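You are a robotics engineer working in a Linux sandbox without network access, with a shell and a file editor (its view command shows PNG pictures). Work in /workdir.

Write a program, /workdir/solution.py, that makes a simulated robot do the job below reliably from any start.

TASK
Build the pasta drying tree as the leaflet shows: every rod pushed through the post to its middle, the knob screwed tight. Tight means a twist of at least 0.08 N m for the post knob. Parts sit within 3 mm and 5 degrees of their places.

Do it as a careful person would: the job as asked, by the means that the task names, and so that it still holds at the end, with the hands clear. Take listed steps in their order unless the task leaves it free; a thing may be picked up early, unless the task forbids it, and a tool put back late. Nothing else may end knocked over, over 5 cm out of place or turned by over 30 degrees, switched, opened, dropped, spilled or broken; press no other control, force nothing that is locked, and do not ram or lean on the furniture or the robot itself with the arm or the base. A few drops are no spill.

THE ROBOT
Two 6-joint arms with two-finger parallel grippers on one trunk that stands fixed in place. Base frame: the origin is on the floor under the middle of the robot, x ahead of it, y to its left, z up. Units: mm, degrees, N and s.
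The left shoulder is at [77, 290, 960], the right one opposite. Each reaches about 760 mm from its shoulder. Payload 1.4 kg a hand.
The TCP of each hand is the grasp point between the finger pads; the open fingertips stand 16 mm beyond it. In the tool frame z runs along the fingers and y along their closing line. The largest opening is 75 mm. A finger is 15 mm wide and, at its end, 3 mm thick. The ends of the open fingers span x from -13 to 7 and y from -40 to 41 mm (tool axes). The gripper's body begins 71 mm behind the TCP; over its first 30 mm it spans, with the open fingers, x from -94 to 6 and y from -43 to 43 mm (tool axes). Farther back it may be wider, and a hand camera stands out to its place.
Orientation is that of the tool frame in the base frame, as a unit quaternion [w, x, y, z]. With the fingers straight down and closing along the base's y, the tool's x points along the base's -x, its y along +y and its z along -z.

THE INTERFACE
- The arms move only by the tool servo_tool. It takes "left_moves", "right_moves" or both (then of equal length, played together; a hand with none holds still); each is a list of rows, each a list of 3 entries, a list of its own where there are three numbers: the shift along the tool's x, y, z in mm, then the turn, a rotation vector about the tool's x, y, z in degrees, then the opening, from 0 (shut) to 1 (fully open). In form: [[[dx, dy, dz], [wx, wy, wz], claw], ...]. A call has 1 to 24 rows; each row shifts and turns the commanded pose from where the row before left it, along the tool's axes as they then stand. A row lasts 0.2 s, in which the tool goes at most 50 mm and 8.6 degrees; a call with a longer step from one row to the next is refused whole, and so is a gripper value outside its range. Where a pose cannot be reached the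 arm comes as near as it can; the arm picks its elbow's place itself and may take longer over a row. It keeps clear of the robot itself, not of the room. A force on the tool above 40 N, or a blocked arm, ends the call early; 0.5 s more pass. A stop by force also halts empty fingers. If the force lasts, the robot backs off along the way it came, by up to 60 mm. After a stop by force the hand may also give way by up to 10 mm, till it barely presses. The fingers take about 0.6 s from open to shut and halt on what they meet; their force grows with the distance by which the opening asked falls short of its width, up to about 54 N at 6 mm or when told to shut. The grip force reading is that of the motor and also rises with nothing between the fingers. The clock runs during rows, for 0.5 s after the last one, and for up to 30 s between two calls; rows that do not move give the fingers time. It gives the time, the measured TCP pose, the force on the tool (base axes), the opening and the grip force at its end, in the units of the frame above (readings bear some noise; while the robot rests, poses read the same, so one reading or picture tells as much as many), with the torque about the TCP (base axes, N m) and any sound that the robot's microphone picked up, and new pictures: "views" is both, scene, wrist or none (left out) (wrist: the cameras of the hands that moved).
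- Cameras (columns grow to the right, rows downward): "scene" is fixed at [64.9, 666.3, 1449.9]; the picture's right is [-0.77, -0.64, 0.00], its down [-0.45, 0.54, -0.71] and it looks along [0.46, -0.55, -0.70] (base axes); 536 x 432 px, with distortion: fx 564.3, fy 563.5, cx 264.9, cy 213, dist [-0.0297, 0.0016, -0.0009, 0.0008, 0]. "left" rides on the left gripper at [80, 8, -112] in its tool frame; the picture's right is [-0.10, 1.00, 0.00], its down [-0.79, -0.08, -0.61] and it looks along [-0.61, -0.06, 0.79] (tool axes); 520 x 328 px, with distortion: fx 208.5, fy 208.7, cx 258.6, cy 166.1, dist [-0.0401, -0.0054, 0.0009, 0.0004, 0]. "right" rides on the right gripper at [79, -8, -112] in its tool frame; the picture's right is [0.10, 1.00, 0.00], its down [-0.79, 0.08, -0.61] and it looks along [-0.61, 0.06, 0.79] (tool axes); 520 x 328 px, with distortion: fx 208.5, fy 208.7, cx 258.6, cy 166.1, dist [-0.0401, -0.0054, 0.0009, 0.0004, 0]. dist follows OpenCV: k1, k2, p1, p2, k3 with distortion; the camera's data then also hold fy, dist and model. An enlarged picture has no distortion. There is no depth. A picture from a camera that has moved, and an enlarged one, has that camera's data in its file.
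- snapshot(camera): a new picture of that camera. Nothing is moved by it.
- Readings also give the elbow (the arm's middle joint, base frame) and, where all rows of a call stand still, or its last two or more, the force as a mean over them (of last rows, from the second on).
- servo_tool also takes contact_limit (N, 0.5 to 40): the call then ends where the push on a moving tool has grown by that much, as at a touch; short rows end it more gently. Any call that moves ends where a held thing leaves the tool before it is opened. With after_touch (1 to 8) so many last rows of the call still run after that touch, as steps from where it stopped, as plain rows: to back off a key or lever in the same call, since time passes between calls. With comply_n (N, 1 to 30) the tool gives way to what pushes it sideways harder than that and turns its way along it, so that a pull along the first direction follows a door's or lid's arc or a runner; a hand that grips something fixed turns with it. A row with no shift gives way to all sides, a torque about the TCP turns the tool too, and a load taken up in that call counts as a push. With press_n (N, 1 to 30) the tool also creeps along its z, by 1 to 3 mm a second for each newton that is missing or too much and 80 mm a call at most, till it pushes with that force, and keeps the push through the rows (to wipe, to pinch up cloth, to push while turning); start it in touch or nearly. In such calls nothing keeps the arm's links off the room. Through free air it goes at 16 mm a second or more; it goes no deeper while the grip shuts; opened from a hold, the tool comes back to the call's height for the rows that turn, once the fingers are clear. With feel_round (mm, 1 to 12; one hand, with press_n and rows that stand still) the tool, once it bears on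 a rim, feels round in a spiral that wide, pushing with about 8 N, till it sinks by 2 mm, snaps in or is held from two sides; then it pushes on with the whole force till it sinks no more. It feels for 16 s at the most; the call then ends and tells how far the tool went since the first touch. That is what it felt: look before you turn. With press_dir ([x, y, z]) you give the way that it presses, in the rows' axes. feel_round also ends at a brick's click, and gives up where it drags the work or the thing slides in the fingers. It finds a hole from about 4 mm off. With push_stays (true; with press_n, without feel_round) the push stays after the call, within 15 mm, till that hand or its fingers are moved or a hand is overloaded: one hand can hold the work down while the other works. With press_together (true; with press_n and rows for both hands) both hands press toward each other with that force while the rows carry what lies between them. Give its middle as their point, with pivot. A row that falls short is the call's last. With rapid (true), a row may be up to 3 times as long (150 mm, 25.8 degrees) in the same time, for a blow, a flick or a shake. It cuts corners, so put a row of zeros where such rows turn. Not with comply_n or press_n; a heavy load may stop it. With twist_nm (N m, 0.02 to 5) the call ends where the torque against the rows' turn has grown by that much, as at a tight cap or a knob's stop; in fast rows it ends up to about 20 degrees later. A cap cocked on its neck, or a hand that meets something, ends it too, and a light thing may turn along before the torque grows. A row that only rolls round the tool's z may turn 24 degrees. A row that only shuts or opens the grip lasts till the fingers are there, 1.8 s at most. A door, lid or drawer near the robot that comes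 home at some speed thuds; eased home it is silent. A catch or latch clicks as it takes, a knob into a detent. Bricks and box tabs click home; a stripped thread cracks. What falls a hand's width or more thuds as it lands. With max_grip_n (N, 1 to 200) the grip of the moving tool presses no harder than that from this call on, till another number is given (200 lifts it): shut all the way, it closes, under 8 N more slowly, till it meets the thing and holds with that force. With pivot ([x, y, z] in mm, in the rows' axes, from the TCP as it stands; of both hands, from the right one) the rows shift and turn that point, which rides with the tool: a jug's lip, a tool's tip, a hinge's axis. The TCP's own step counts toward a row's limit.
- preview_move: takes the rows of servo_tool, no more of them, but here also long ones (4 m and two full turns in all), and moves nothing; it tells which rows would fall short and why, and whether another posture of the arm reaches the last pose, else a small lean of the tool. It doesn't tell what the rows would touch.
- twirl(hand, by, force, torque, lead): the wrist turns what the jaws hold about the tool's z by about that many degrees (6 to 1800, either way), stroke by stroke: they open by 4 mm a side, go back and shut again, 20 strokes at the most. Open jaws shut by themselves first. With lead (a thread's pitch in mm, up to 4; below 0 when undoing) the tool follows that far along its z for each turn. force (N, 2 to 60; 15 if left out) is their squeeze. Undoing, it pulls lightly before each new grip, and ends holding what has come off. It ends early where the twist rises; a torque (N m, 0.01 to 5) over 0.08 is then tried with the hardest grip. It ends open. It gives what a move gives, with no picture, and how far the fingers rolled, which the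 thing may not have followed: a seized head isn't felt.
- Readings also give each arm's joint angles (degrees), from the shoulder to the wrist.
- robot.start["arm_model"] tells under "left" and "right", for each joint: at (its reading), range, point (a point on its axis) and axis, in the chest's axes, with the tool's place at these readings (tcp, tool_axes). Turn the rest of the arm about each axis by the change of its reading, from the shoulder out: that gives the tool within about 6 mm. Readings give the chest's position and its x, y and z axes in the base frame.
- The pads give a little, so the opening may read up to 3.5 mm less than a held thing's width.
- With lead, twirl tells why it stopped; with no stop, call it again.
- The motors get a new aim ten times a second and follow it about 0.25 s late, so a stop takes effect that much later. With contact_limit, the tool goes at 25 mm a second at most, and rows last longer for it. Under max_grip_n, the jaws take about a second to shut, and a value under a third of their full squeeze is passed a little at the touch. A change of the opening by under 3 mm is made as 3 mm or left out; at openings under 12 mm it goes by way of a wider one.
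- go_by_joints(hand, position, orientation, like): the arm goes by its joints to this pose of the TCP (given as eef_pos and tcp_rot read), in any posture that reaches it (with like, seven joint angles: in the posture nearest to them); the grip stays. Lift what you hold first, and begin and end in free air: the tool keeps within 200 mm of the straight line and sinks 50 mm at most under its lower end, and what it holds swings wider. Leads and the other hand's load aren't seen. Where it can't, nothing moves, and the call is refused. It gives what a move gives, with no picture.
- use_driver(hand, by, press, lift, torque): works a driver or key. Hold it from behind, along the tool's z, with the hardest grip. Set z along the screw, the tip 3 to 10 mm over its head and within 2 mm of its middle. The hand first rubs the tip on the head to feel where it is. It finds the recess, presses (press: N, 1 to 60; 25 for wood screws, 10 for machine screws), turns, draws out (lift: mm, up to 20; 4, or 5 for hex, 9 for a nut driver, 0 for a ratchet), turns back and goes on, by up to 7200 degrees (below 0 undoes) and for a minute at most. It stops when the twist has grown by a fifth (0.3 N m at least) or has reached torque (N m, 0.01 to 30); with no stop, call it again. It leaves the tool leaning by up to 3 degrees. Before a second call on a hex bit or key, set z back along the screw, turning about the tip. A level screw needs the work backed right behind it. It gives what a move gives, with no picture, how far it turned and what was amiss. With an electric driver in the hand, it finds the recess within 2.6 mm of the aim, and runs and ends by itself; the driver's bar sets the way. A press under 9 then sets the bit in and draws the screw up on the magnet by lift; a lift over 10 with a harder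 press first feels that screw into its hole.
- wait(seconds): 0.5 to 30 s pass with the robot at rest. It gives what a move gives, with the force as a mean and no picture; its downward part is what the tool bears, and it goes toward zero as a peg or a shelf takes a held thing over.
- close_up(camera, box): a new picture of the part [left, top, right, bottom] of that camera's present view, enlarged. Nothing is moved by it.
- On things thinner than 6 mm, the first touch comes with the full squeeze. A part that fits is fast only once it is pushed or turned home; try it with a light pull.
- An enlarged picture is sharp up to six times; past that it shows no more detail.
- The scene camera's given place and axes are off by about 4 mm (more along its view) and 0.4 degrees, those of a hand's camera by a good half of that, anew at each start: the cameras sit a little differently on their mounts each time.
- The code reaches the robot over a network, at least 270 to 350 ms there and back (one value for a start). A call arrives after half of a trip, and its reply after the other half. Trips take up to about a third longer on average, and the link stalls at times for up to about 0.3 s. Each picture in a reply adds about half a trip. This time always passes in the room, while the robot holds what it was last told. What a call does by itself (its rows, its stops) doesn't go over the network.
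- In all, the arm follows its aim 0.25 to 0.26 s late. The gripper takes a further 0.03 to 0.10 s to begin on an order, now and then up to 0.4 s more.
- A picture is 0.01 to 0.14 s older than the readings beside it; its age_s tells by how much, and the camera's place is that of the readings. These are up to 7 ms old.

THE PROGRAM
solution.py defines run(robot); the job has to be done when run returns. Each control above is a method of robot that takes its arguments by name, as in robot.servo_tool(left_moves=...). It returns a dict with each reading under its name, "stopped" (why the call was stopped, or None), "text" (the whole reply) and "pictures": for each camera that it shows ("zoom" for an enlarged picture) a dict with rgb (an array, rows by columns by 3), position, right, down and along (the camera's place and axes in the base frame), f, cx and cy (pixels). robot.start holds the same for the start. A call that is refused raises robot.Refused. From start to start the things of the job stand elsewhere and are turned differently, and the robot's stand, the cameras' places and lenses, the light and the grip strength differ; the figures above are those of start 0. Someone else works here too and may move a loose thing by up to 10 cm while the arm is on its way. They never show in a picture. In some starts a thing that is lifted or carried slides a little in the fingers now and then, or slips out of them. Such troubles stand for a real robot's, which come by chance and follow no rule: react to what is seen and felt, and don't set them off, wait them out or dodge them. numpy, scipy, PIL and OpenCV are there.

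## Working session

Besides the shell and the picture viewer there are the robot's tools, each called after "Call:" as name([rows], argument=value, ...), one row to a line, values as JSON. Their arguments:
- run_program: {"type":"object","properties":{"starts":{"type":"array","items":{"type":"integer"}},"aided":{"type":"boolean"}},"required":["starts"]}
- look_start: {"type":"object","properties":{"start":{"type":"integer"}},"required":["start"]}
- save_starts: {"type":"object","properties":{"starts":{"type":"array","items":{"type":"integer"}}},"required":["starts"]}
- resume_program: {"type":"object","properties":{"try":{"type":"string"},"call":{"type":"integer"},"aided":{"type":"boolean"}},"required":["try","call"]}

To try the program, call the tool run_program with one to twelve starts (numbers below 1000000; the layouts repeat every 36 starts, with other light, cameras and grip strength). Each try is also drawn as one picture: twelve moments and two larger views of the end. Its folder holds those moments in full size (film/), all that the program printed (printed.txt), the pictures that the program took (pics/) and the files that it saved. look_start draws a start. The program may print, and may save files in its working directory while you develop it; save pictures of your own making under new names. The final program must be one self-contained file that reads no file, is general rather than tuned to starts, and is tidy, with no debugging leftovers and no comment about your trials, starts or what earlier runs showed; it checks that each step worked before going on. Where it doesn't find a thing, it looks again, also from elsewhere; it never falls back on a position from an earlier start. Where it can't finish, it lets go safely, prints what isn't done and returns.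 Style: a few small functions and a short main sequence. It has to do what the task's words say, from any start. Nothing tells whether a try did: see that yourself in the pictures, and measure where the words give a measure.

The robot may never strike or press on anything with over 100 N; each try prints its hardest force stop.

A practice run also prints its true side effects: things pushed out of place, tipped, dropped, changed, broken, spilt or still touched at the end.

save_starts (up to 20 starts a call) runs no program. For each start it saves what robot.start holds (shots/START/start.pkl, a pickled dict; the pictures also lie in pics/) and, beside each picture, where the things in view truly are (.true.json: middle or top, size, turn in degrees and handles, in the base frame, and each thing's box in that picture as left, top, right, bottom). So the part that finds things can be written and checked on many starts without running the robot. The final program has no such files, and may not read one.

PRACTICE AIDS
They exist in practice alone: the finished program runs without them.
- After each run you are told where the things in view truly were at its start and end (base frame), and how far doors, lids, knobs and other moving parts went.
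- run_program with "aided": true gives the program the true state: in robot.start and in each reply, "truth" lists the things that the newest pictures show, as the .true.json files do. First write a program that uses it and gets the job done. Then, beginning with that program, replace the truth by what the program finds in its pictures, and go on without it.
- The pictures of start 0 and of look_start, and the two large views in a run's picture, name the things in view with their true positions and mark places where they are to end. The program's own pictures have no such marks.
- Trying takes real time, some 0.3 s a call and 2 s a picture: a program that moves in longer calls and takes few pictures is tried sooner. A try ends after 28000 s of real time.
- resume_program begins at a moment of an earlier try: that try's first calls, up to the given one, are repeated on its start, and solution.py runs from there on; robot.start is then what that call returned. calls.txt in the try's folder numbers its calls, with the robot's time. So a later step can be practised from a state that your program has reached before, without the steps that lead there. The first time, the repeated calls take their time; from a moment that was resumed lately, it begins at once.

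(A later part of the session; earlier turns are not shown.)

```bash
cd /workdir; cat src/m1_geom.py src/m3_arm.py
```

```text
"""Builds the pasta drying tree: two feet, the post, eight rods and the knob.

Poses are 4 x 4 matrices in the base frame; units are mm, degrees, N and s.
Parts are measured by fitting their known outlines to edges in the pictures.
"""
import collections
import contextlib
import copy
import functools
import itertools

import cv2
import numpy as np
from numpy.linalg import inv, norm
from scipy.optimize import least_squares
from scipy.spatial.distance import cdist
from scipy.spatial.transform import Rotation


class Trouble(Exception):
    """A step did not work."""


class Missing(Trouble):
    """A part is not where it was last seen."""

    def __init__(self, part):
        super().__init__(f"the {part.name} is not where it was")
        self.part = part


# ---------------------------------------------------------------- frames

X, Y, Z = np.eye(3)


def shift(*p):
    T = np.eye(4)
    T[:3, 3] = p[0] if len(p) == 1 else p
    return T


def turn(axis, degrees):
    """A turn about an axis; an array of angles gives an array of poses."""
    vector = np.multiply.outer(np.radians(degrees), np.asarray(axis, float))
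    T = np.zeros(vector.shape[:-1] + (4, 4)) + np.eye(4)
    T[..., :3, :3] = cv2.Rodrigues(vector)[0] if vector.ndim == 1 else Rotation.from_rotvec(vector).as_matrix()
    return T


def twist(v):
    return shift(v[:3]) @ turn(v[3:6], 1)


def untwist(T):
    return np.r_[T[:3, 3], Rotation.from_matrix(T[:3, :3]).as_rotvec(degrees=True)]


def between(A, B, part):
    """The pose part of the way from A to B."""
    return A @ twist(part * untwist(inv(A) @ B))


def frame(origin, x, z):
    """The pose with this origin and z axis whose x axis is nearest to x."""
    T = shift(origin)
    y = unit(np.cross(z, x))
    T[:3, :3] = np.column_stack([np.cross(y, unit(z)), y, unit(z)])
    return T


def lifted(pose, height):
    return shift(0, 0, height) @ pose


def backed(pose, distance):
    return pose @ shift(0, 0, -distance)


def apply(T, points):
    return np.asarray(points) @ T[:3, :3].T + T[:3, 3]


def unit(v):
    return v / np.maximum(norm(v, axis=-1, keepdims=True), 1e-9)


def level(v):
    return unit(v * [1, 1, 0])


def heading(v):
    return np.degrees(np.arctan2(v[1], v[0]))


def wrap(degrees, period=360):
    return (degrees + period / 2) % period - period / 2


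def ramp(x, low, high):
    return np.clip((x - low) / (high - low), 0, 1)


def grid(*axes):
    return np.array(list(itertools.product(*axes)), float)


# ---------------------------------------------------------------- the kit

TABLE_Z, BOARD_Z = 740, 752
RACK_Y = (-195, -235, -275, -315, -355, 275, 315, 355)
RACK = [shift(0, y, 13) @ turn(Y, 90) for y in RACK_Y]     # rods, in the board's frame
CRADLE = frame([138, 143, 22], Z, -Y)                      # the post, in the board's frame
POST_R, POST_TOP, TENON = 18, 290, 22                      # the post's origin is at its shoulder
ROUNDING = 1                                               # of the wood's edges
HOLES = [shift(0, 0, 130 + 20 * i) @ turn(Z, a) @ turn(Y, 90)
         for i, a in enumerate((0, 90, 45, 135, 22.5, 112.5, 67.5, 157.5))]
ROD_R, ROD_END, ROD_RING = 5, 140, 26
KNOB = [(12, 0), (12, 13)], [(11, 13.5), (17, 20), (17, 29), (15, 32.5), (8, 38)]   # radius and height

# An outline is a table with a row for each edge point: place, tangent (anticlockwise
# round the thing as the eye sees it), the kind of edge, and whether the eye can see it.
WOOD, PALE, DARK, BLUE, CREASE, GREY = range(6)


def edges(points, tangents, kind, seen=True):
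    n = len(points)
    return np.column_stack([points, np.broadcast_to(tangents, (n, 3)),
                            np.broadcast_to(kind, n), np.broadcast_to(seen, n)])


def moved(T, outline):
    return np.column_stack([apply(T, outline[:, :3]), outline[:, 3:6] @ T[:3, :3].T, outline[:, 6:]])


def seen_at(T, shape):
    """The outline of a shape that has the pose T in the eye's frame."""
    return moved(T, shape(inv(T)[:3, 3]))


def line(a, b, n):
    return np.linspace(a, b, n + 2)[1:-1]


def circle(n):
    t = np.arange(n) * 2 * np.pi / n
    return np.column_stack([np.cos(t), np.sin(t), 0 * t])


def ridge(points, n1, n2, eye, kind, radius=0):
    """The edge, rounded to a radius, between two faces with the normals n1 and n2."""
    a, b = ((unit(eye - points) * n).sum(1, keepdims=True) for n in (n1, n2))
    front, back = np.maximum(a, b)[:, 0], np.minimum(a, b)[:, 0]
    bulge = unit(np.where(a * b > 0, n1 + n2, n1 * np.abs(b) + n2 * np.abs(a)))
    return edges(points + radius * (bulge - n1 - n2), np.cross(n1, n2) * np.sign(a - b),
                 np.where(back > 0, CREASE, kind), (front > .1) & ((back < 0) | (back > .15)))


def flanks(r, z0, z1, n, eye, kind):
    """The two sides of a cylinder along z."""
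    spread = np.degrees(np.arccos(min(1, r / norm(eye[:2]))))
    feet = [(s, r * turn(Z, heading(eye) + s * spread)[:3, 0]) for s in (1, -1)]
    return np.vstack([edges(line(p + z0 * Z, p + z1 * Z, n), s * Z, kind) for s, p in feet])


def block(low, high, counts, eye, kind):
    corner, out = np.array([low, high], float), []
    for (k, i, j), a, b in itertools.product(((0, 1, 2), (1, 2, 0), (2, 0, 1)), (0, 1), (0, 1)):
        ends = corner.copy()
        ends[:, i], ends[:, j] = corner[a, i], corner[b, j]
        out.append(ridge(line(*ends, counts[k]), np.eye(3)[i] * (2 * a - 1),
                         np.eye(3)[j] * (2 * b - 1), eye, kind, ROUNDING))
    return np.vstack(out)


def only(outline, keep):
    outline[:, 7] *= keep
    return outline


def behind_block(points, eye, low, high):
    """Whether a block lies between each point and the eye."""
    ray = eye - points
    a, b = ((np.array(corner) - points) / np.where(np.abs(ray) < 1e-6, 1e-6, ray) for corner in (low, high))
    return np.maximum(np.minimum(a, b).max(1), 0) < np.maximum(a, b).min(1)


def behind_balls(points, eye, balls):
    """Whether one of the balls lies between each point and the eye."""
    ray, reach = unit(points - eye), norm(points - eye, axis=1)
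    along = np.clip(ray @ (balls[:, :3] - eye).T, 0, reach[:, None] - 6)
    square = ((balls[:, :3] - eye) ** 2).sum(1) - 2 * along * (ray @ (balls[:, :3] - eye).T) + along ** 2
    return (square < balls[:, 3] ** 2).any(1)


def turned_shape(profiles, eye, n, kind):
    """The outline of convex bodies turned about z."""
    to_eye = inv(frame(eye, X + .3 * Y + .1 * Z, -eye))

    def flat(points):
        local = apply(to_eye, points)
        return np.float32(local[:, :2] / local[:, 2:] * 1e3)

    bodies = [np.vstack([r * circle(48) + z * Z for r, z in profile]) for profile in profiles]
    hulls = [b[cv2.convexHull(flat(b), clockwise=True, returnPoints=False)[:, 0]] for b in bodies]
    out = []
    for hull in hulls:
        side = np.roll(hull, -1, 0) - hull
        run = np.r_[0, np.cumsum(norm(np.roll(flat(hull), -1, 0) - flat(hull), axis=1))]
        k, part = np.divmod(np.interp(np.arange(n) / n * run[-1], run, np.arange(len(run))), 1)
        points = hull[k.astype(int)] + part[:, None] * side[k.astype(int)]
        others = [flat(h) for h in hulls if h is not hull]
        free = [all(cv2.pointPolygonTest(h, tuple(p.tolist()), False) < 0 for h in others) for p in flat(points)]
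        out.append(edges(points, unit(side[k.astype(int)]), kind, free))
    return np.vstack(out)


def fingers_shape(eye):
    """The open fingers in the tool's frame, as the hand's own camera sees them."""
    sides = [([-5.2, 37.5, 14.9], [-43.3, 37.5, -40.5]), ([8.4, 43.9, -15.4], [7.2, 40.8, 7]),
             ([9.2, 58.4, -52.4], [8.4, 43.9, -15.4])]
    return np.vstack([edges(line(a, b, 10) * [1, s, 1], s * unit(np.subtract(b, a)) * [1, s, 1], GREY)
                      for a, b in sides for s in (1, -1)])


def knob_shape(eye):
    return turned_shape(KNOB, eye, 40, WOOD)


def board_shape(eye):
    plate = block([-170, -400, -12], [170, 400, 0], (14, 36, 0), eye, BLUE)
    rods = [moved(T, rod_shape(apply(inv(T), eye), 12)) for T in RACK]
    post = moved(CRADLE, post_shape(apply(inv(CRADLE), eye), 16, 4))
    return np.vstack([only(plate, plate[:, 6] == BLUE), post] + rods)


def foot_shape(eye, notch_up):
    """A foot along x, about its middle."""
    out = []
    for low, high in ((-110, -22.4), (22.4, 110)):
        b = block([low, -22, -12], [high, 22, 12], (14, 7, 2), eye, WOOD)
        at_notch = np.abs(b[:, 0]) < 23.5
        b[at_notch, 6] = CREASE
        out.append(only(b, ~at_notch | notch_up & (b[:, 2] > 10.9)))
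    top = 0 if notch_up else 12
    u, v = (12.4, 8.4) if notch_up else (8.4, 12.4)
    for s in (1, -1):
        out.append(ridge(line([-22, 22 * s, top], [22, 22 * s, top], 6), Z, s * Y, eye, WOOD, ROUNDING))
        out.append(edges(line([s * u, -v, top], [s * u, v, top], 5), s * Y, DARK, eye[2] > top))
        out.append(edges(line([-u, s * v, top], [u, s * v, top], 5), -s * X, DARK, eye[2] > top))
    out = np.vstack(out)
    return only(out, ~(behind_block(out[:, :3], eye, [-109, -21, -11], [-23.5, 21, 11])
                       | behind_block(out[:, :3], eye, [23.5, -21, -11], [109, 21, 11])))


def feet_shape(eye):
    """Both feet when they are joined, with the cross foot along x."""
    out = []
    for T, notch_up in ((np.eye(4), False), (turn(Z, 90), True)):
        own_eye = apply(inv(T), eye)
        foot = foot_shape(own_eye, notch_up)
        mortise = (foot[:, 6] == DARK) & (foot[:, 2] > 11)
        free = ~behind_block(foot[:, :3], own_eye, [-23.5, -110, -12], [23.5, 110, 12.5])
        out.append(moved(T, only(foot, mortise | free)))
    return np.vstack(out)


def post_shape(eye, along=50, round_hole=12):
    out = [flanks(POST_R, 0, POST_TOP, along, eye, WOOD)]
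    c = circle(2 * round_hole)
    for z, up in ((0, -Z), (POST_TOP, Z)):
        rim = ridge(POST_R * c + z * Z, c, up, eye, WOOD, ROUNDING)
        out.append(only(rim, rim[:, 6] == WOOD))
    c = circle(round_hole)
    mouth = 5.27 * c + np.outer(np.sqrt(POST_R ** 2 - (5.27 * c[:, 1]) ** 2), Z)
    normal = mouth * [0, 1, 1] / POST_R
    for hole, flip in itertools.product(HOLES, (0, 180)):
        T = hole @ turn(X, flip)
        facing = (unit(apply(inv(T), eye) - mouth) * normal).sum(1)
        out.append(moved(T, edges(mouth, np.cross(normal, c), DARK, facing > .25)))
    tenon = block([-12, -8, -TENON], [12, 8, 0], (round_hole // 2,) * 3, eye, WOOD)
    ray = eye - tenon[:, :3]
    at_shoulder = tenon[:, :2] - ray[:, :2] * tenon[:, 2:3] / ray[:, 2:]
    out.append(only(tenon, (tenon[:, 2] < -.5) & ((eye[2] < 0) | (norm(at_shoulder, axis=1) > POST_R + 1))))
    return np.vstack(out)


def rod_shape(eye, along=70):
    """A rod along z, about its middle."""
    c, out = circle(max(6, along // 4)), [flanks(ROD_R, 2 - ROD_END, ROD_END - 2, along, eye, PALE)]
    for s in (1, -1):
        tip = ridge(3.2 * c + s * ROD_END * Z, unit(c + s * Z), s * Z, eye, PALE)
        out.append(only(tip, tip[:, 6] == PALE))
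    for ring, s in itertools.product((ROD_RING, -ROD_RING), (1, -1)):
        points = ROD_R * c + (ring + s) * Z
        out.append(edges(points, np.cross(c, s * Z), DARK, (unit(eye - points) * c).sum(1) > .45))
    return np.vstack(out)


# ---------------------------------------------------------------- the arms

JOINT_RANGE = np.array([(-146, 95), (-86, 116), (16, 173), (-86, 86), (4, 176), (-116, 116)])
DEAD_BAND = np.array([.3, .9, .55, .5, .4, .45])           # how far friction lets a joint trail
STIFFNESS = np.array([80, 80, 80, 10, 10, 10]) * np.radians(1)     # of the joints, in N m a degree
FLANGE = shift(166.3, 0, -44) @ turn(Y, 90)
FULL_OPEN = 75
CLEAR = 55                                                 # how far a hand backs away from what it has touched


def chain(a, b, radius, end_radius=None):
    """Balls (x, y, z, radius) that fill a rod from a to b."""
    ends = np.array([[*a, radius], [*b, end_radius or radius]], float)
    return np.linspace(*ends, int(norm(ends[0, :3] - ends[1, :3]) / max(6, ends[:, 3].min())) + 2)


def carried(T, balls):
    out = np.einsum("...ij,nj->...ni", T[..., :3, :3], balls[:, :3]) + T[..., None, :3, 3]
    return np.concatenate([out, np.broadcast_to(balls[:, 3:], out.shape[:-1] + (1,))], -1)


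def hand_pose(place, azimuth, pitch, roll=0):
    """The tool pointing that way and that far down; at no roll its camera hangs below it."""
    return shift(place) @ turn(Z, azimuth) @ turn(Y, 90 + pitch) @ turn(Z, roll)


UPPER_ARM = chain([0, 0, 60], [0, 0, 264], 42)
FOREARM = np.vstack([chain([0, 0, 0], [50, 0, 60], 42), chain([70, 0, 60], [245, 0, 60], 36)])
WRIST = np.vstack([chain([0, 0, 0], [74, 0, 50], 38), chain([74, 0, 0], [74, 0, 50], 38)])


def finger_balls(opening):
    y = opening / 2
    half = np.vstack([chain([-3, y + 2, 10], [-6, y + 7, -58], 7, 13), chain([-16, y + 4, -12], [-46, y + 7, -48], 9, 14),
                      chain([-30, y + 8, -60], [-84, y + 5, -66], 14), chain([-74, 23, -84], [-14, 23, -84], 24)])
    return np.vstack([half, half * [1, -1, 1, 1]])


def hand_balls(opening, side):
    return np.vstack([finger_balls(opening), chain([-44, 0, -160], [-44, 0, -105], 34),
                      chain([0, 0, -126], [70, 6 * side, -122], 12), [[86, 8 * side, -120, 22]]])


class Arm:
    """One arm with its hand and camera. Joint angles and poses are true ones, not as read."""

    def __init__(self, robot, name):
        self.robot, self.name, self.side = robot, name, 1 if name == "left" else -1
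        self.base_as_read = shift(60, 300 * self.side, 960)
        self.base = self.usual_base = self.base_as_read     # pictures shift the base to suit the present posture
        self.doubt = 1                                      # of that shift: 1 after a long move, near 0 after a look
        self.offset = np.zeros(6)
        self.take_reading(robot.start)
        self.rest()
        self.rows, self.opening, self.holds, self.partner = [], FULL_OPEN, None, None
        self.press = None                                   # a point in the tool's frame and the force to exert there
        self.way_out = None                                 # a free pose that it can go straight back to
        self.trail = []                                     # the stations of its last long move
        picture = robot.start["pictures"][name]
        self.camera = self.camera_as_read = inv(self.as_read) @ camera_pose(picture)
        self.balance = white_balance(picture["rgb"])
        self.wide = View(picture, np.eye(4), self.balance)

    def links(self, q):
        q, s = np.asarray(q, float).T, self.side
        upper = self.base @ turn(Z, -s * q[0]) @ shift(20, 0, 0) @ turn(Y, q[1])
        fore = upper @ shift(0, 0, 264) @ turn(Y, q[2] - 90)
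        wrist = fore @ shift(245, 0, 60) @ turn(Y, q[3])
        return upper, fore, wrist, wrist @ shift(74, 0, 0) @ turn(Z, s * (q[4] - 90)) @ turn(X, -s * q[5]) @ FLANGE

    def fk(self, q):
        return self.links(q)[3]

    def ik(self, T):
        """The joint angles for a pose; not a number where it is too far."""
        hand = inv(self.base) @ T @ inv(FLANGE)
        swing = heading(hand[:3, 3])
        hand = turn(Z, -swing) @ hand
        pitch, yaw, roll = Rotation.from_matrix(hand[:3, :3]).as_euler("YZX", degrees=True)
        x, _, z = hand[:3, 3] - [20, 0, 0] - 74 * turn(Y, pitch)[:3, 0]
        a, b, c = 264, np.hypot(245, 60), np.hypot(x, z)
        if not 30 < c < a + b:
            return np.full(6, np.nan)
        lean = heading([z, x]) - np.degrees(np.arccos((a * a + c * c - b * b) / (2 * a * c)))
        bend = heading([245, 60]) + np.degrees(np.arccos((c * c - a * a - b * b) / (2 * a * b)))
        return np.array([-self.side * swing, lean, bend, wrap(pitch - lean - bend + 90),
                         90 + self.side * yaw, -self.side * roll])

    def slack(self, q):
        """How many degrees the joints are from the ends of their ranges, or how many mm the arm from being straight."""
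        read = np.nan_to_num(q, nan=999) - self.offset
        bent = (read[..., 2] - 14) ** 2 / 50
        return np.minimum(np.minimum(read - JOINT_RANGE[:, 0], JOINT_RANGE[:, 1] - read).min(-1), bent)

    def balls(self, q, opening=None, load=np.zeros((0, 4))):
        hand = np.vstack([hand_balls(self.opening if opening is None else opening, self.side), load])
        return np.concatenate([carried(T, b) for T, b in zip(self.links(q), (UPPER_ARM, FOREARM, WRIST, hand))], -2)

    @property
    def load(self):
        return carried(self.holds.lies, self.holds.balls) if self.holds else np.zeros((0, 4))

    def bulk(self):
        return self.balls(self.q, load=self.load)

    def take_reading(self, reply):
        w, x, y, z = reply[self.name + "_tcp_rot"]
        self.as_read = shift(reply[self.name + "_eef_pos"])
        self.as_read[:3, :3] = Rotation.from_quat([x, y, z, w]).as_matrix()
        self.q_read = self.ik(self.base @ inv(self.base_as_read) @ self.as_read)
        self.width = reply[self.name + "_width"]
        self.force = np.array(reply[self.name + "_wrist_force"]) #dev

    @property
    def q(self):
        return self.q_read + self.offset

    @property
    def tool(self):
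        return self.fk(self.q)

    def sag(self, q):
        """How far each joint has to be set off to bear what the hand holds, and to press as it should."""
        loads = [self.press] if self.press else []
        if self.holds:
            loads.append((apply(self.holds.lies, self.holds.balls[:, :3].mean(0)), self.holds.weight * Z))
        tools = self.fk(q + np.eye(7, 6))
        work = sum((tools @ [*point, 1])[:, :3] @ force for point, force in loads) + np.zeros(7)
        return np.degrees(work[:6] - work[6]) / 1000 / STIFFNESS

    def plan(self, path):
        """Adds rows that lead the joints along a path, each a dead band ahead of where it is wanted."""
        for q in np.asarray(path) - self.offset:
            self.lead = np.clip(self.lead + 6 * (q - self.goal), -DEAD_BAND, DEAD_BAND)
            aim = self.base_as_read @ inv(self.base) @ self.fk(q + self.lead + self.sag(q + self.offset))
            step = untwist(inv(self.aim) @ aim)
            count = int(max(norm(step[:3]) / 48, norm(step[3:]) / 8.3)) + 1
            for left in range(count, 0, -1):
                step = (untwist(inv(self.aim) @ aim) / left).round(4)
                self.rows.append([step[:3].tolist(), step[3:].tolist(), self.opening / FULL_OPEN])
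                self.aim = self.aim @ twist(step)
            self.doubt = min(1, self.doubt + np.abs(q - self.goal).max() / 60)
            self.goal = q

    def play(self, path, **options):
        self.plan(path)
        rows, self.rows, self.doubt, fell_short = self.rows, [], max(self.doubt, .3), False
        for first in range(0, len(rows), 24):
            reply = self.robot.servo_tool(**{self.name + "_moves": rows[first:first + 24]}, **options)
            self.take_reading(reply)
            self.partner.take_reading(reply)
            if reply["stopped"]:
                self.rest()
                self.confirm()
                raise Trouble(f"the {self.name} arm was stopped: {reply['stopped']}")
            fell_short |= "out of reach" in reply["text"]
        if fell_short:
            self.confirm()

    def rest(self):
        self.aim, self.goal, self.lead = self.as_read, self.q_read, np.zeros(6)

    def confirm(self):
        """States the commanded pose outright, for a long chain of steps drifts; failing that, the present pose."""
        for _ in range(2):
            x, y, z, w = Rotation.from_matrix(self.aim[:3, :3]).as_quat()
            try:
                return self.take_reading(self.robot.go_by_joints(
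                    hand=self.name, position=self.aim[:3, 3].tolist(), orientation=[w, x, y, z]))
            except self.robot.Refused:
                self.rest()

    @property
    def wanted(self):
        return self.fk(self.goal + self.offset)

    def straight(self, poses, step):
        """Joint angles along straight lines through the poses, so many mm a row."""
        path = []
        for A, B in zip(poses, poses[1:]):
            move = untwist(inv(A) @ B)
            count = int(max(norm(move[:3]), 4 * norm(move[3:])) / step) + 1
            path += [self.ik(A @ twist(move * (k + 1) / count)) for k in range(count)]
        if self.slack(np.array(path)).min() < -1.5:
            raise Trouble(f"out of the {self.name} arm's reach")

    def glide(self, *poses, step=12, **options):
        path = self.straight([self.wanted, *poses], step)
        self.play(np.vstack([path, path[-1]]), **options)

    def settle(self, pose, tolerance):
        """Makes up for what friction kept the tool short of a pose."""
        for _ in range(3):
            if norm((pose - self.tool)[:3, 3]) > tolerance:
                self.glide(shift((pose - self.tool)[:3, 3] * .8) @ self.wanted)

    def close_in(self, end, run_up):
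        """Comes to a pose from a run-up in the joints, so that each stops out of a steady motion."""
        b = self.ik(end)
        out = np.linspace(self.goal + self.offset, b + run_up, 4)[1:]
        self.play(np.vstack([out, np.linspace(b + run_up, b, 6), b]))

    def run_up(self, start, end):
        step = self.ik(start) - self.ik(end)
        return np.copysign(np.maximum(np.abs(step), 1.2), step)

    def sweep(self, *stations):
        """Goes by the joints through the stations, easing in and out."""
        stations = [self.goal + self.offset, *stations]
        path = []
        for a, b in zip(stations, stations[1:]):
            count = int(np.abs(b - a).max() / 5) + 3
            path += [a + (b - a) * (1 - np.cos(np.pi * (k + 1) / count)) / 2 for k in range(count)]
        self.play(path + [path[-1]])

    def set_fingers(self, opening, **options):
        """Opens or shuts the fingers with the joints at ease, so that none of them jumps."""
        self.goal, self.lead = self.q_read, np.zeros(6)
        self.plan([self.q])
        self.opening = opening
        self.play([self.q] * 2, **options)
        log('  fingers', self.name, opening, self.width) #dev

    def camera_at(self, q_read):
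        return self.fk(q_read + self.offset) @ self.camera

    def look(self, at=None):
        """A picture; enlarged to just these points, if any are given."""
        pose = self.camera_at(self.q_read)
        if at is None:
            picture = self.robot.snapshot(camera=self.name)["pictures"][self.name]
        else:
            picture = self.robot.close_up(camera=self.name, box=self.wide.box(apply(inv(pose), at)))["pictures"]["zoom"]
        view = View(picture, pose, self.balance, picture["f"] / self.wide.focal[0])
        view.arm, view.q_read = self, self.q_read
        return view
```

```bash
cd /workdir; cat src/m4_cell.py
```

```text
# ---------------------------------------------------------------- the work place

FOOT = dict(
    balls=np.vstack([chain([-100, y, 0], [100, y, 0], 14) for y in (-10, 10)]),
    weight=1.5, width=44, opening=62, grip=200, resting=shift(0, 0, 12), plan=(1, 18),
    grasps=[shift(45, 0, 9) @ turn(Z, flip) @ turn(Y, 180 - lean) for flip, lean in grid((0, 180), (0, 15, 30, -15))])
FEET = dict(FOOT, balls=np.vstack([FOOT["balls"], carried(turn(Z, 90), FOOT["balls"])]), grasps=[])
POST = dict(
    balls=np.vstack([grid([0], [0], np.arange(12, POST_TOP, 12), [POST_R + 1]), grid((-4, 4), [0], (-14, -4), [14])]),
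    weight=2.1, width=36, opening=50, grip=200, resting=frame([-134, 0, 18], Z, X), plan=(1, 20),
    grasps=[turn(Z, round_) @ hand_pose([0, 0, height], 180, lean) @ shift(0, 0, -8)
            for height, lean in ((68, 17), (68, 23), (130, 0), (190, 10)) for round_ in range(-90, 90, 4)])
ROD = dict(
    balls=chain([0, 0, -136], [0, 0, 136], 6),
    weight=.15, width=10, opening=28, grip=20, resting=frame([0, 0, 6], -Z, X), plan=(2, 10),
    grasps=[shift(0, 0, 80) @ turn(Y, 90 + lean) @ turn(Z, 180) @ shift(0, 0, -7) for lean in (-15, 0, 15, 30)])
BALL = dict(
    balls=np.array([[0, 0, 8, 14], [0, 0, 24, 18.]]),
    weight=.15, width=34, opening=54, grip=15, resting=np.eye(4), plan=(1, 22),
    grasps=[hand_pose([0, 0, 24], 0, pitch) for pitch in (42, 65, 90, 120, 135)])


class Part:
    """A part of the kit: its outline, the balls that fill it, and where it was last seen."""

    def __init__(self, name, shape, balls, weight, width, opening, grip, resting, plan, grasps):
        self.name, self.shape, self.balls, self.weight = name, shape, balls, weight
        self.width, self.opening, self.grip = width, opening, grip
        self.resting = resting                  # its pose when it lies on the board
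        self.plan = plan                        # its colour class and its height when it lies
        self.grasps = grasps                    # the tool's poses in its frame
        self.lies, self.on = None, None         # its pose on what bears it: a hand, another part or nothing
        self.askew = False                      # whether its height and tilt are open to doubt
        self.misses = 0                         # how many times running it was not seen where it should be
        self.pushed = False                     # whether a hand may be tipping it
        self.last_hold = None                   # for a rod in the post: the arm that put it there, and its grasp

    @property
    def known(self):
        return self.lies is not None and (not isinstance(self.on, Part) or self.on.known)

    @property
    def pose(self):
        return frame_of(self.on) @ self.lies

    def put(self, pose, on=None):
        self.askew &= on is None
        if isinstance(self.on, Arm):
            self.on.holds = None
        if isinstance(on, Arm):
            on.holds = self
        self.lies, self.on = None if pose is None else inv(frame_of(on)) @ pose, on


@contextlib.contextmanager
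def supposing(part, pose):
    """Lets a part count as lying there, or nowhere, for the sake of a plan."""
    lies, on = part.lies, part.on
    part.lies, part.on = pose, None
    try:
        yield
    finally:
        part.lies, part.on = lies, on


def frame_of(thing):
    return np.eye(4) if thing is None else thing.tool if isinstance(thing, Arm) else thing.pose


NOTHING = np.zeros((0, 4))
TRAVEL = np.array([1, 1, 1, .6, .6, .5])        # how much each joint counts toward a way's length


def gap(a, b):
    return (cdist(a[:, :3], b[:, :3]) - a[:, 3:] - b[:, 3]).min(initial=999)


class Cell:
    """The robot, the board and the parts."""

    def __init__(self, robot):
        self.robot = robot
        self.arms = self.left, self.right = Arm(robot, "left"), Arm(robot, "right")
        self.left.partner, self.right.partner = self.right, self.left
        self.lower = Part("lower foot", lambda eye: foot_shape(eye, True), **FOOT)
        self.cross = Part("cross foot", lambda eye: foot_shape(eye, False), **FOOT)
        self.feet = Part("pair of feet", feet_shape, **FEET)
        self.post = Part("post", post_shape, **POST)
        self.knob = Part("knob", knob_shape, **BALL)
        self.rods = [Part("rod", rod_shape, **ROD) for _ in RACK]
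        self.parts = [self.lower, self.cross, self.post, self.knob] + self.rods
        self.board, self.site = None, None      # site: where the lower foot is to lie
        self.random = np.random.default_rng(0)

    def things(self, *ignore):
        """The balls of all parts that are in no hand."""
        return np.vstack([NOTHING] + [carried(p.pose, p.balls) for p in self.parts
                                      if p.known and not isinstance(p.on, Arm) and p not in ignore])

    def clearance(self, arm, q, obstacles, opening=None, load=NOTHING):
        """How far the arm and its load are from everything else, for each row of joint angles."""
        balls = arm.balls(np.atleast_2d(q), opening, load)
        upper, links = len(UPPER_ARM), len(UPPER_ARM) + len(FOREARM) + len(WRIST)
        hand = balls.shape[1] - len(load)
        (x, y, z), r = np.moveaxis(apply(inv(self.board), balls[..., :3]), -1, 0), balls[..., 3]
        board, leaflet = z + 6, 210 + .3 * z - x
        wall, side_table = np.maximum(y + 416, -280 - x), np.maximum(480 - y, z - 220)
        trunk = np.hypot(np.maximum(balls[..., 0] - 175, 0), np.maximum(np.abs(balls[..., 2] - 832) - 34, 0))
        room = np.min([board, wall, side_table, leaflet, trunk], 0) - r
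        room[:, links:] = np.minimum(room, balls[..., 0] - r - 120)[:, links:]     # a hand stays before the shoulders
        return np.array([min(near, gap(b, obstacles), gap(b[links:], b[:upper]), gap(b[hand:], b[:links]))
                         for b, near in zip(balls, room[:, upper:].min(1))])

    def route(self, arm, goal, margin=22):
        """Stations on a free way to these joint angles. Near its ends the way may be as tight as they are."""
        start, obstacles = arm.q, np.vstack([self.things(), arm.partner.bulk()])

        def room(q):
            return self.clearance(arm, q, obstacles, load=arm.load)

        def free(qs):
            need = np.minimum(margin, np.min([c + .6 * np.abs(qs - q).max(1) for q, c in tight], 0))
            return all((room(qs[k::4]) >= need[k::4]).all() for k in range(min(4, len(qs))))

        def joined(a, b):
            return free(np.linspace(a, b, int(norm((a - b) * TRAVEL) / 2) + 4))

        def nearest(ways, q):
            return min(ways, key=lambda way: norm((way[-1] - q) * TRAVEL))

        def shortened(way):
            ahead = next(k for k in range(len(way) - 1, 0, -1) if k == 1 or joined(way[0], way[k]))
            return [way[ahead]] + (shortened(way[ahead:]) if ahead < len(way) - 1 else [])

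        tight = [(q, min(margin, room(q)[0] - 2)) for q in (start, goal)]
        if joined(start, goal):
            return [goal]
        out, home = [[start]], [[goal]]         # ways that lead away from either end
        for q in reversed(arm.trail):
            if joined(out[-1][-1], q):
                out.append(out[-1] + [q])
        corners = np.array([start, goal, arm.ik(self.parking(arm))])
        for k in range(1600):
            aim = self.random.dirichlet((1, 1, min(1, .01 + k / 200))) @ corners
            aim += self.random.normal(0, min(40, 10 + k / 6) * self.random.uniform(.5, 1), 6)
            ways = (out, home)[k % 2]
            way = nearest(ways, aim)
            via = way[-1] + (aim - way[-1]) * min(1, 18 / norm((aim - way[-1]) * TRAVEL))
            if arm.slack(via) > 3 and joined(way[-1], via):
                ways.append(way + [via])
                first, second = nearest(out, via), nearest(home, via)
                if joined(first[-1], second[-1]):
                    return shortened(first + second[::-1])
        if margin > 15:
            return self.route(arm, goal, 13)
        raise Trouble(f"no free way for the {arm.name} arm")

    def travel(self, arm, pose):
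        """Takes the tool to a pose round all obstacles."""
        arm.base, arm.way_out = arm.usual_base, None
        goal = arm.ik(pose)
        if arm.slack(goal) < 0 or self.clearance(arm, goal, self.things())[0] < -4:
            raise Trouble(f"out of the {arm.name} arm's reach")
        arm.trail = [arm.q, *self.route(arm, goal)]
        arm.sweep(*arm.trail[1:])
        arm.confirm()
        arm.way_out, arm.doubt = pose, 1

    def parking(self, arm):
        y = np.clip(310 * arm.side, self.board[1, 3] - 310, self.board[1, 3] + 410)
        return hand_pose([255, y, 1015], -15 * arm.side, 76)

    def park(self, arm, partner_may_yield=True):
        try:
            if norm(untwist(inv(self.parking(arm)) @ arm.tool)) > 25:
                self.travel(arm, self.parking(arm))
        except Trouble:
            if not partner_may_yield:
                raise
            self.park(arm.partner, False)
            self.park(arm, False)

    def parked(self, arm):
        """The room that a parked arm takes, with some to spare."""
        return arm.balls(arm.ik(self.parking(arm)), FULL_OPEN) + [0, 0, 0, 20]

    def merit(self, arm, poses, obstacles, opening, load=NOTHING):
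        """How comfortably the arm takes all these poses beside its parked partner; below zero where it cannot."""
        q = list(itertools.takewhile(lambda q: arm.slack(q) > 2, map(arm.ik, poses)))
        if len(q) < len(poses):
            return -99
        obstacles = np.vstack([obstacles, self.parked(arm.partner)])
        slack, room = arm.slack(np.array(q)).min(), self.clearance(arm, q, obstacles, opening, load).min()
        return min(slack - 3, 2 * room + 4, 8 + min(slack, 25) / 2 + min(room, 12))


# ---------------------------------------------------------------- the first look round

SURVEY = [(290, 270, 1000, 0, 90, 0), (360, 170, 980, -100, 90, 40), (380, 120, 890, -40, 50, 100),
          (330, 220, 890, -60, 50, -40), (400, 100, 890, -10, 60, 0),
          (390, 40, 910, -40, 90, -70), (350, 90, 920, -80, 100, -60), (270, 80, 960, 10, 50, 110)]


def find_mount(arm, views):
    """How far the camera sits from its given place, by where the open fingers show in its pictures."""
    own = [copy.copy(view) for view in views if view.arm is arm]
    for view in own:
        view.pose = arm.camera_as_read
    fit = Fit(own, lambda x: [(inv(shift(x)), fingers_shape)], [3, 3, 3], (6, 3.5, 2, 1))
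    return fit.x if fit.share > .7 else np.zeros(3)


def calibrate(cell, sightings, mounts):
    """Fits each arm's joint offsets, base and camera mount, and the board's place, to sightings of the board."""
    expected = np.ravel([np.r_[np.zeros(9), mount, np.zeros(3)] for mount in mounts])
    spread = np.array([.7, .7, .7, 3, 3, 3, 15, 15, 4, .5, .5, 1, .3, .3, .3] * 2)
    usual = [arm.ik(hand_pose([380, 250 * arm.side, 800], 0, 90)) for arm in cell.arms]
    terms = []
    for view, fit in sightings:
        seen = inv(view.pose) @ fit.poses[0]
        wobble = np.array([untwist(inv(seen) @ twist(d) @ seen) for d in np.diag([.7, .7, .7, .15, .15, .15])])
        terms.append((view, inv(seen), np.linalg.cholesky(inv(2 * inv(fit.information) + wobble.T @ wobble))))

    def misfit(x):
        astray = []
        for arm, own, q in zip(cell.arms, x[:30].reshape(2, 15), usual):
            arm.offset, arm.camera = own[:6], twist(own[9:]) @ arm.camera_as_read
            arm.base = arm.usual_base = shift(own[6:9]) @ arm.base_as_read
            astray += list((arm.fk(q + arm.offset) - arm.fk(q))[:3, 3] + own[6:9])
        cell.board = shift(x[30], x[31], BOARD_Z) @ turn(Z, x[32])
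        errors = np.array([untwist(unseen @ inv(view.arm.camera_at(view.q_read)) @ cell.board) @ weight
                           for view, unseen, weight in terms])
        errors /= (1 + (errors ** 2).sum(1, keepdims=True) / 30) ** .35
        return np.r_[errors.ravel(), (x[:30] - expected) / spread, np.array(astray) / 3]

    misfit(least_squares(misfit, np.r_[expected, cell.board[:2, 3], 0], x_scale="jac", max_nfev=30).x)


def calibrate_on(cell, views):
    """Calibrates in rounds, for each makes the board easier to find; then poses the views by the board."""
    def sighted(view, reaches):
        fit = fit_board(view, cell.board, reaches) if reaches else None
        return fit if fit and fit.share > .5 else sight_board(view, cell.board)

    mounts = [find_mount(arm, views) for arm in cell.arms]
    for needed, reaches in ((1, None), (2, (16, 9, 4.5, 2)), (3, (9, 4.5, 2)), (4, (4.5, 2, 2))):
        sightings = [(view, fit) for view in views if (fit := sighted(view, reaches))]
        log('sightings', [(v.arm.name[0], round(float(f.share), 2)) for v, f in sightings]) #dev
        if min(sum(view.arm is arm for view, _ in sightings) for arm in cell.arms) < needed:
            raise Trouble("the board was not found")
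        seen = {view: inv(fit.poses[0]) @ view.pose for view, fit in sightings}
        calibrate(cell, sightings, mounts)
        for view in views:
            view.pose = view.arm.camera_at(view.q_read)
    for view, pose in seen.items():
        view.pose = cell.board @ pose


def look_round(cell, stops):
    """Pictures of the board from several sides, by both hands."""
    views = []
    for arm in cell.arms:
        cell.park(arm.partner)
        for x, y, z, azimuth, pitch, roll in stops:
            pose = hand_pose([x, y * arm.side, z], azimuth * arm.side, pitch, roll * arm.side)
            with contextlib.suppress(Trouble):
                if not cell.rods[0].known or cell.merit(arm, [pose], cell.things(), FULL_OPEN) > 18:
                    cell.travel(arm, pose)
                    views.append(arm.look())
    cell.park(cell.right)
    return views


SURE = .56      # how well the pictures must bear out a pose


def fit_part(part, views, guess, spread, reaches):
    return Fit(views, lambda x: [(guess @ twist(x), part.shape)], spread, reaches)


def attitudes(cell, part):
    """The ways in which a part may lie at a place where it shows from above."""
    if part is cell.post:
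        return [turn(Z, end) @ part.resting @ turn(Z, spin) for end, spin in grid((0, 180), (0, 45, 90, 135))]
    if part is cell.knob:
        return [part.resting] + [shift(0, 0, 17) @ turn(Z, a) @ turn(Y, 78) @ shift(0, 0, -20) for a in range(0, 360, 45)]
    if part in cell.rods:
        return [part.resting] + [shift(0, 0, 12) @ turn(Y, tilt) @ part.resting for tilt in (0, 6, -6)]
    return [part.resting @ turn(X, tilt) for tilt in (0, 22, -22)]


def likely_places(cell, views, part, floor):
    """Places on that level where the pictures agree on a part's colour, and a map of that agreement."""
    colour, height = part.plan
    plans = np.array([plan_view(view, floor + height) for view in views])
    x, y, _ = apply(inv(cell.board), MAP).T
    back, front, side = (168, -160, 396) if part in cell.rods else (185, -290, 470)    # the table is as pale as a rod
    within = (x > front) & (x < back) & (np.abs(y) < side)
    plan = (plans[..., colour].sum(0) / (plans.sum((0, 3)) + .5)) ** 2 * within.reshape(plans.shape[1:3])
    balls = carried(part.resting, part.balls)

    def template(x, y):
        outside = (cdist(np.column_stack([x, y]), balls[:, :2]) - balls[:, 3]).min(1)
        return ((outside < -1) - .6 * ((outside > 2) & (outside < 11)))[:, None]

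    extent = CELL * int(np.abs(balls[:, :2]).max() / CELL + 9)
    places = best_matches(plan[..., None], template, extent, [0] if part is cell.knob else np.arange(-90, 90, 4), 3)
    return [shift(floor * Z) @ place for place in places], plan.ravel()


def search(cell, views, part):
    """How well the pictures bear out the likeliest pose of a lying part anywhere on the table, and that pose."""
    def judged(place, attitude):
        guess = place @ attitude
        filled = plan[cdist(apply(guess, part.balls[:, :3])[:, :2], MAP[:, :2]).argmin(1)].mean()
        if filled < .2 or gap(carried(guess, part.balls), known) < -12:
            return 0, guess
        pose = Fit(views, lambda x: [(place @ twist(x) @ attitude, part.shape)], [8, 8, 3, 0, 0, 4], (9, 6, 4)).poses[0]
        pose = fit_part(part, views, pose, [4] * 6, (6, 4, 2)).poses[0]
        fits = [fit_part(part, [view], pose, [2, 2, 2, .5, .5, .5], (3, 2)) for view in views]
        shown = [fit.shows.sum() for fit in fits]
        return sum(fit.count for fit in fits) / (sum(shown) + max(*shown, 50)) * ramp(filled, .1, .4), pose

    known, found = cell.things(part, cell.feet.on if part is cell.feet else None), []
    views = [view.without(known[known[:, 2] < BOARD_Z + 50]) for view in views]
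    for floor in (BOARD_Z, TABLE_Z):
        places, plan = likely_places(cell, views, part, floor)
        for attitude in attitudes(cell, part):
            if all(worth < SURE + .08 for worth, _ in found):
                found += [judged(place, attitude) for place in places]
    log('    candidates', part.name, len(views), np.sort([int(100 * w) for w, _ in found])[::-1][:8]) #dev
    worth, pose = max(found, key=lambda option: option[0])
    if part in cell.rods:
        fits = [fit_part(part, views, backed(pose, d), [3, 3, 8, 2, 2, 1], (6, 4, 2)) for d in range(-80, 81, 8)]
        pose = max(fits, key=lambda fit: fit.score).poses[0]
    return worth, pose


def note_found(cell, part, pose):
    """Notes where a part lies; flat on the board or on the table, if it nearly does."""
    on_board = (np.abs(apply(inv(cell.board) @ pose, part.balls[:, :3])[:, :2]) < (170, 400)).all(1).any()
    flat = frame([*pose[:2, 3], (BOARD_Z if on_board else TABLE_Z) + part.resting[2, 3]], pose[:3, 0],
                 Z if part.resting[2, 2] > .5 else level(pose[:3, 2]))
    part.askew = np.abs(untwist(inv(flat) @ pose)).max() > 5
    part.put(pose if part.askew else flat)


def look_closely(cell, part, pose):
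    """Pictures from several sides of a place where a part seems to lie."""
    views, place = [], apply(pose, part.balls[:, :3].mean(0))
    with supposing(part, pose):
        for eye in cell.arms:
            for way in ((-1, 0, 1), (0, eye.side, 1)):
                with contextlib.suppress(Trouble):
                    cell.park(eye.partner)
                    watch(cell, eye.partner, [], 0, place, [way], carried(pose, part.balls) + [0, 0, 0, 30])
                    views.append(eye.look())
    return views


def find(cell, parts, views=()):
    """Finds lying parts; looks closely at what may be one, and from more sides while some are missing."""
    views, parts = list(views), list(parts)
    for stops in ([], SURVEY[:4], SURVEY[4:], [np.add(stop, [-30, 60, 40, 0, 0, 0]) for stop in SURVEY]):
        views += look_round(cell, stops) if stops else []
        while parts and views:
            (worth, pose), part = max(((search(cell, views, part), part) for part in parts), key=lambda o: o[0][0])
            if .15 < worth < SURE + .08:
                log('look closely', part.name, untwist(pose), round(worth, 2)) #dev
                close = look_closely(cell, part, pose)
                views += close
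                worth, pose = max((search(cell, some, part) for some in (close, views) if some), key=lambda o: o[0])
            if worth < SURE:
                log('search fails', part.name, untwist(pose), round(worth, 2)) #dev
                break
            note_found(cell, part, pose)
            log('search', part.name, untwist(pose), round(worth, 2), part.askew, truth(part)) #dev
            parts.remove(part)
        if not parts:
            return
    raise Trouble(f"the {parts[0].name} was not found")


def survey(cell):
    """Finds the board and all parts, and calibrates both arms on the way."""
    pictures = cell.robot.start["pictures"].values()
    first = [sight_board(View(p, camera_pose(p), white_balance(p["rgb"]))) for p in pictures]
    places = [fit.poses[0][:2, 3] for fit in first if fit]
    cell.board = shift(*(np.median(places, 0) if places else (400, 0)), BOARD_Z)
    views = look_round(cell, SURVEY)
    calibrate_on(cell, views)
    cell.post.put(cell.board @ CRADLE)
    for rod, place in zip(cell.rods, RACK):
        rod.put(cell.board @ place)
    find(cell, [cell.lower, cell.cross, cell.knob], views)
```

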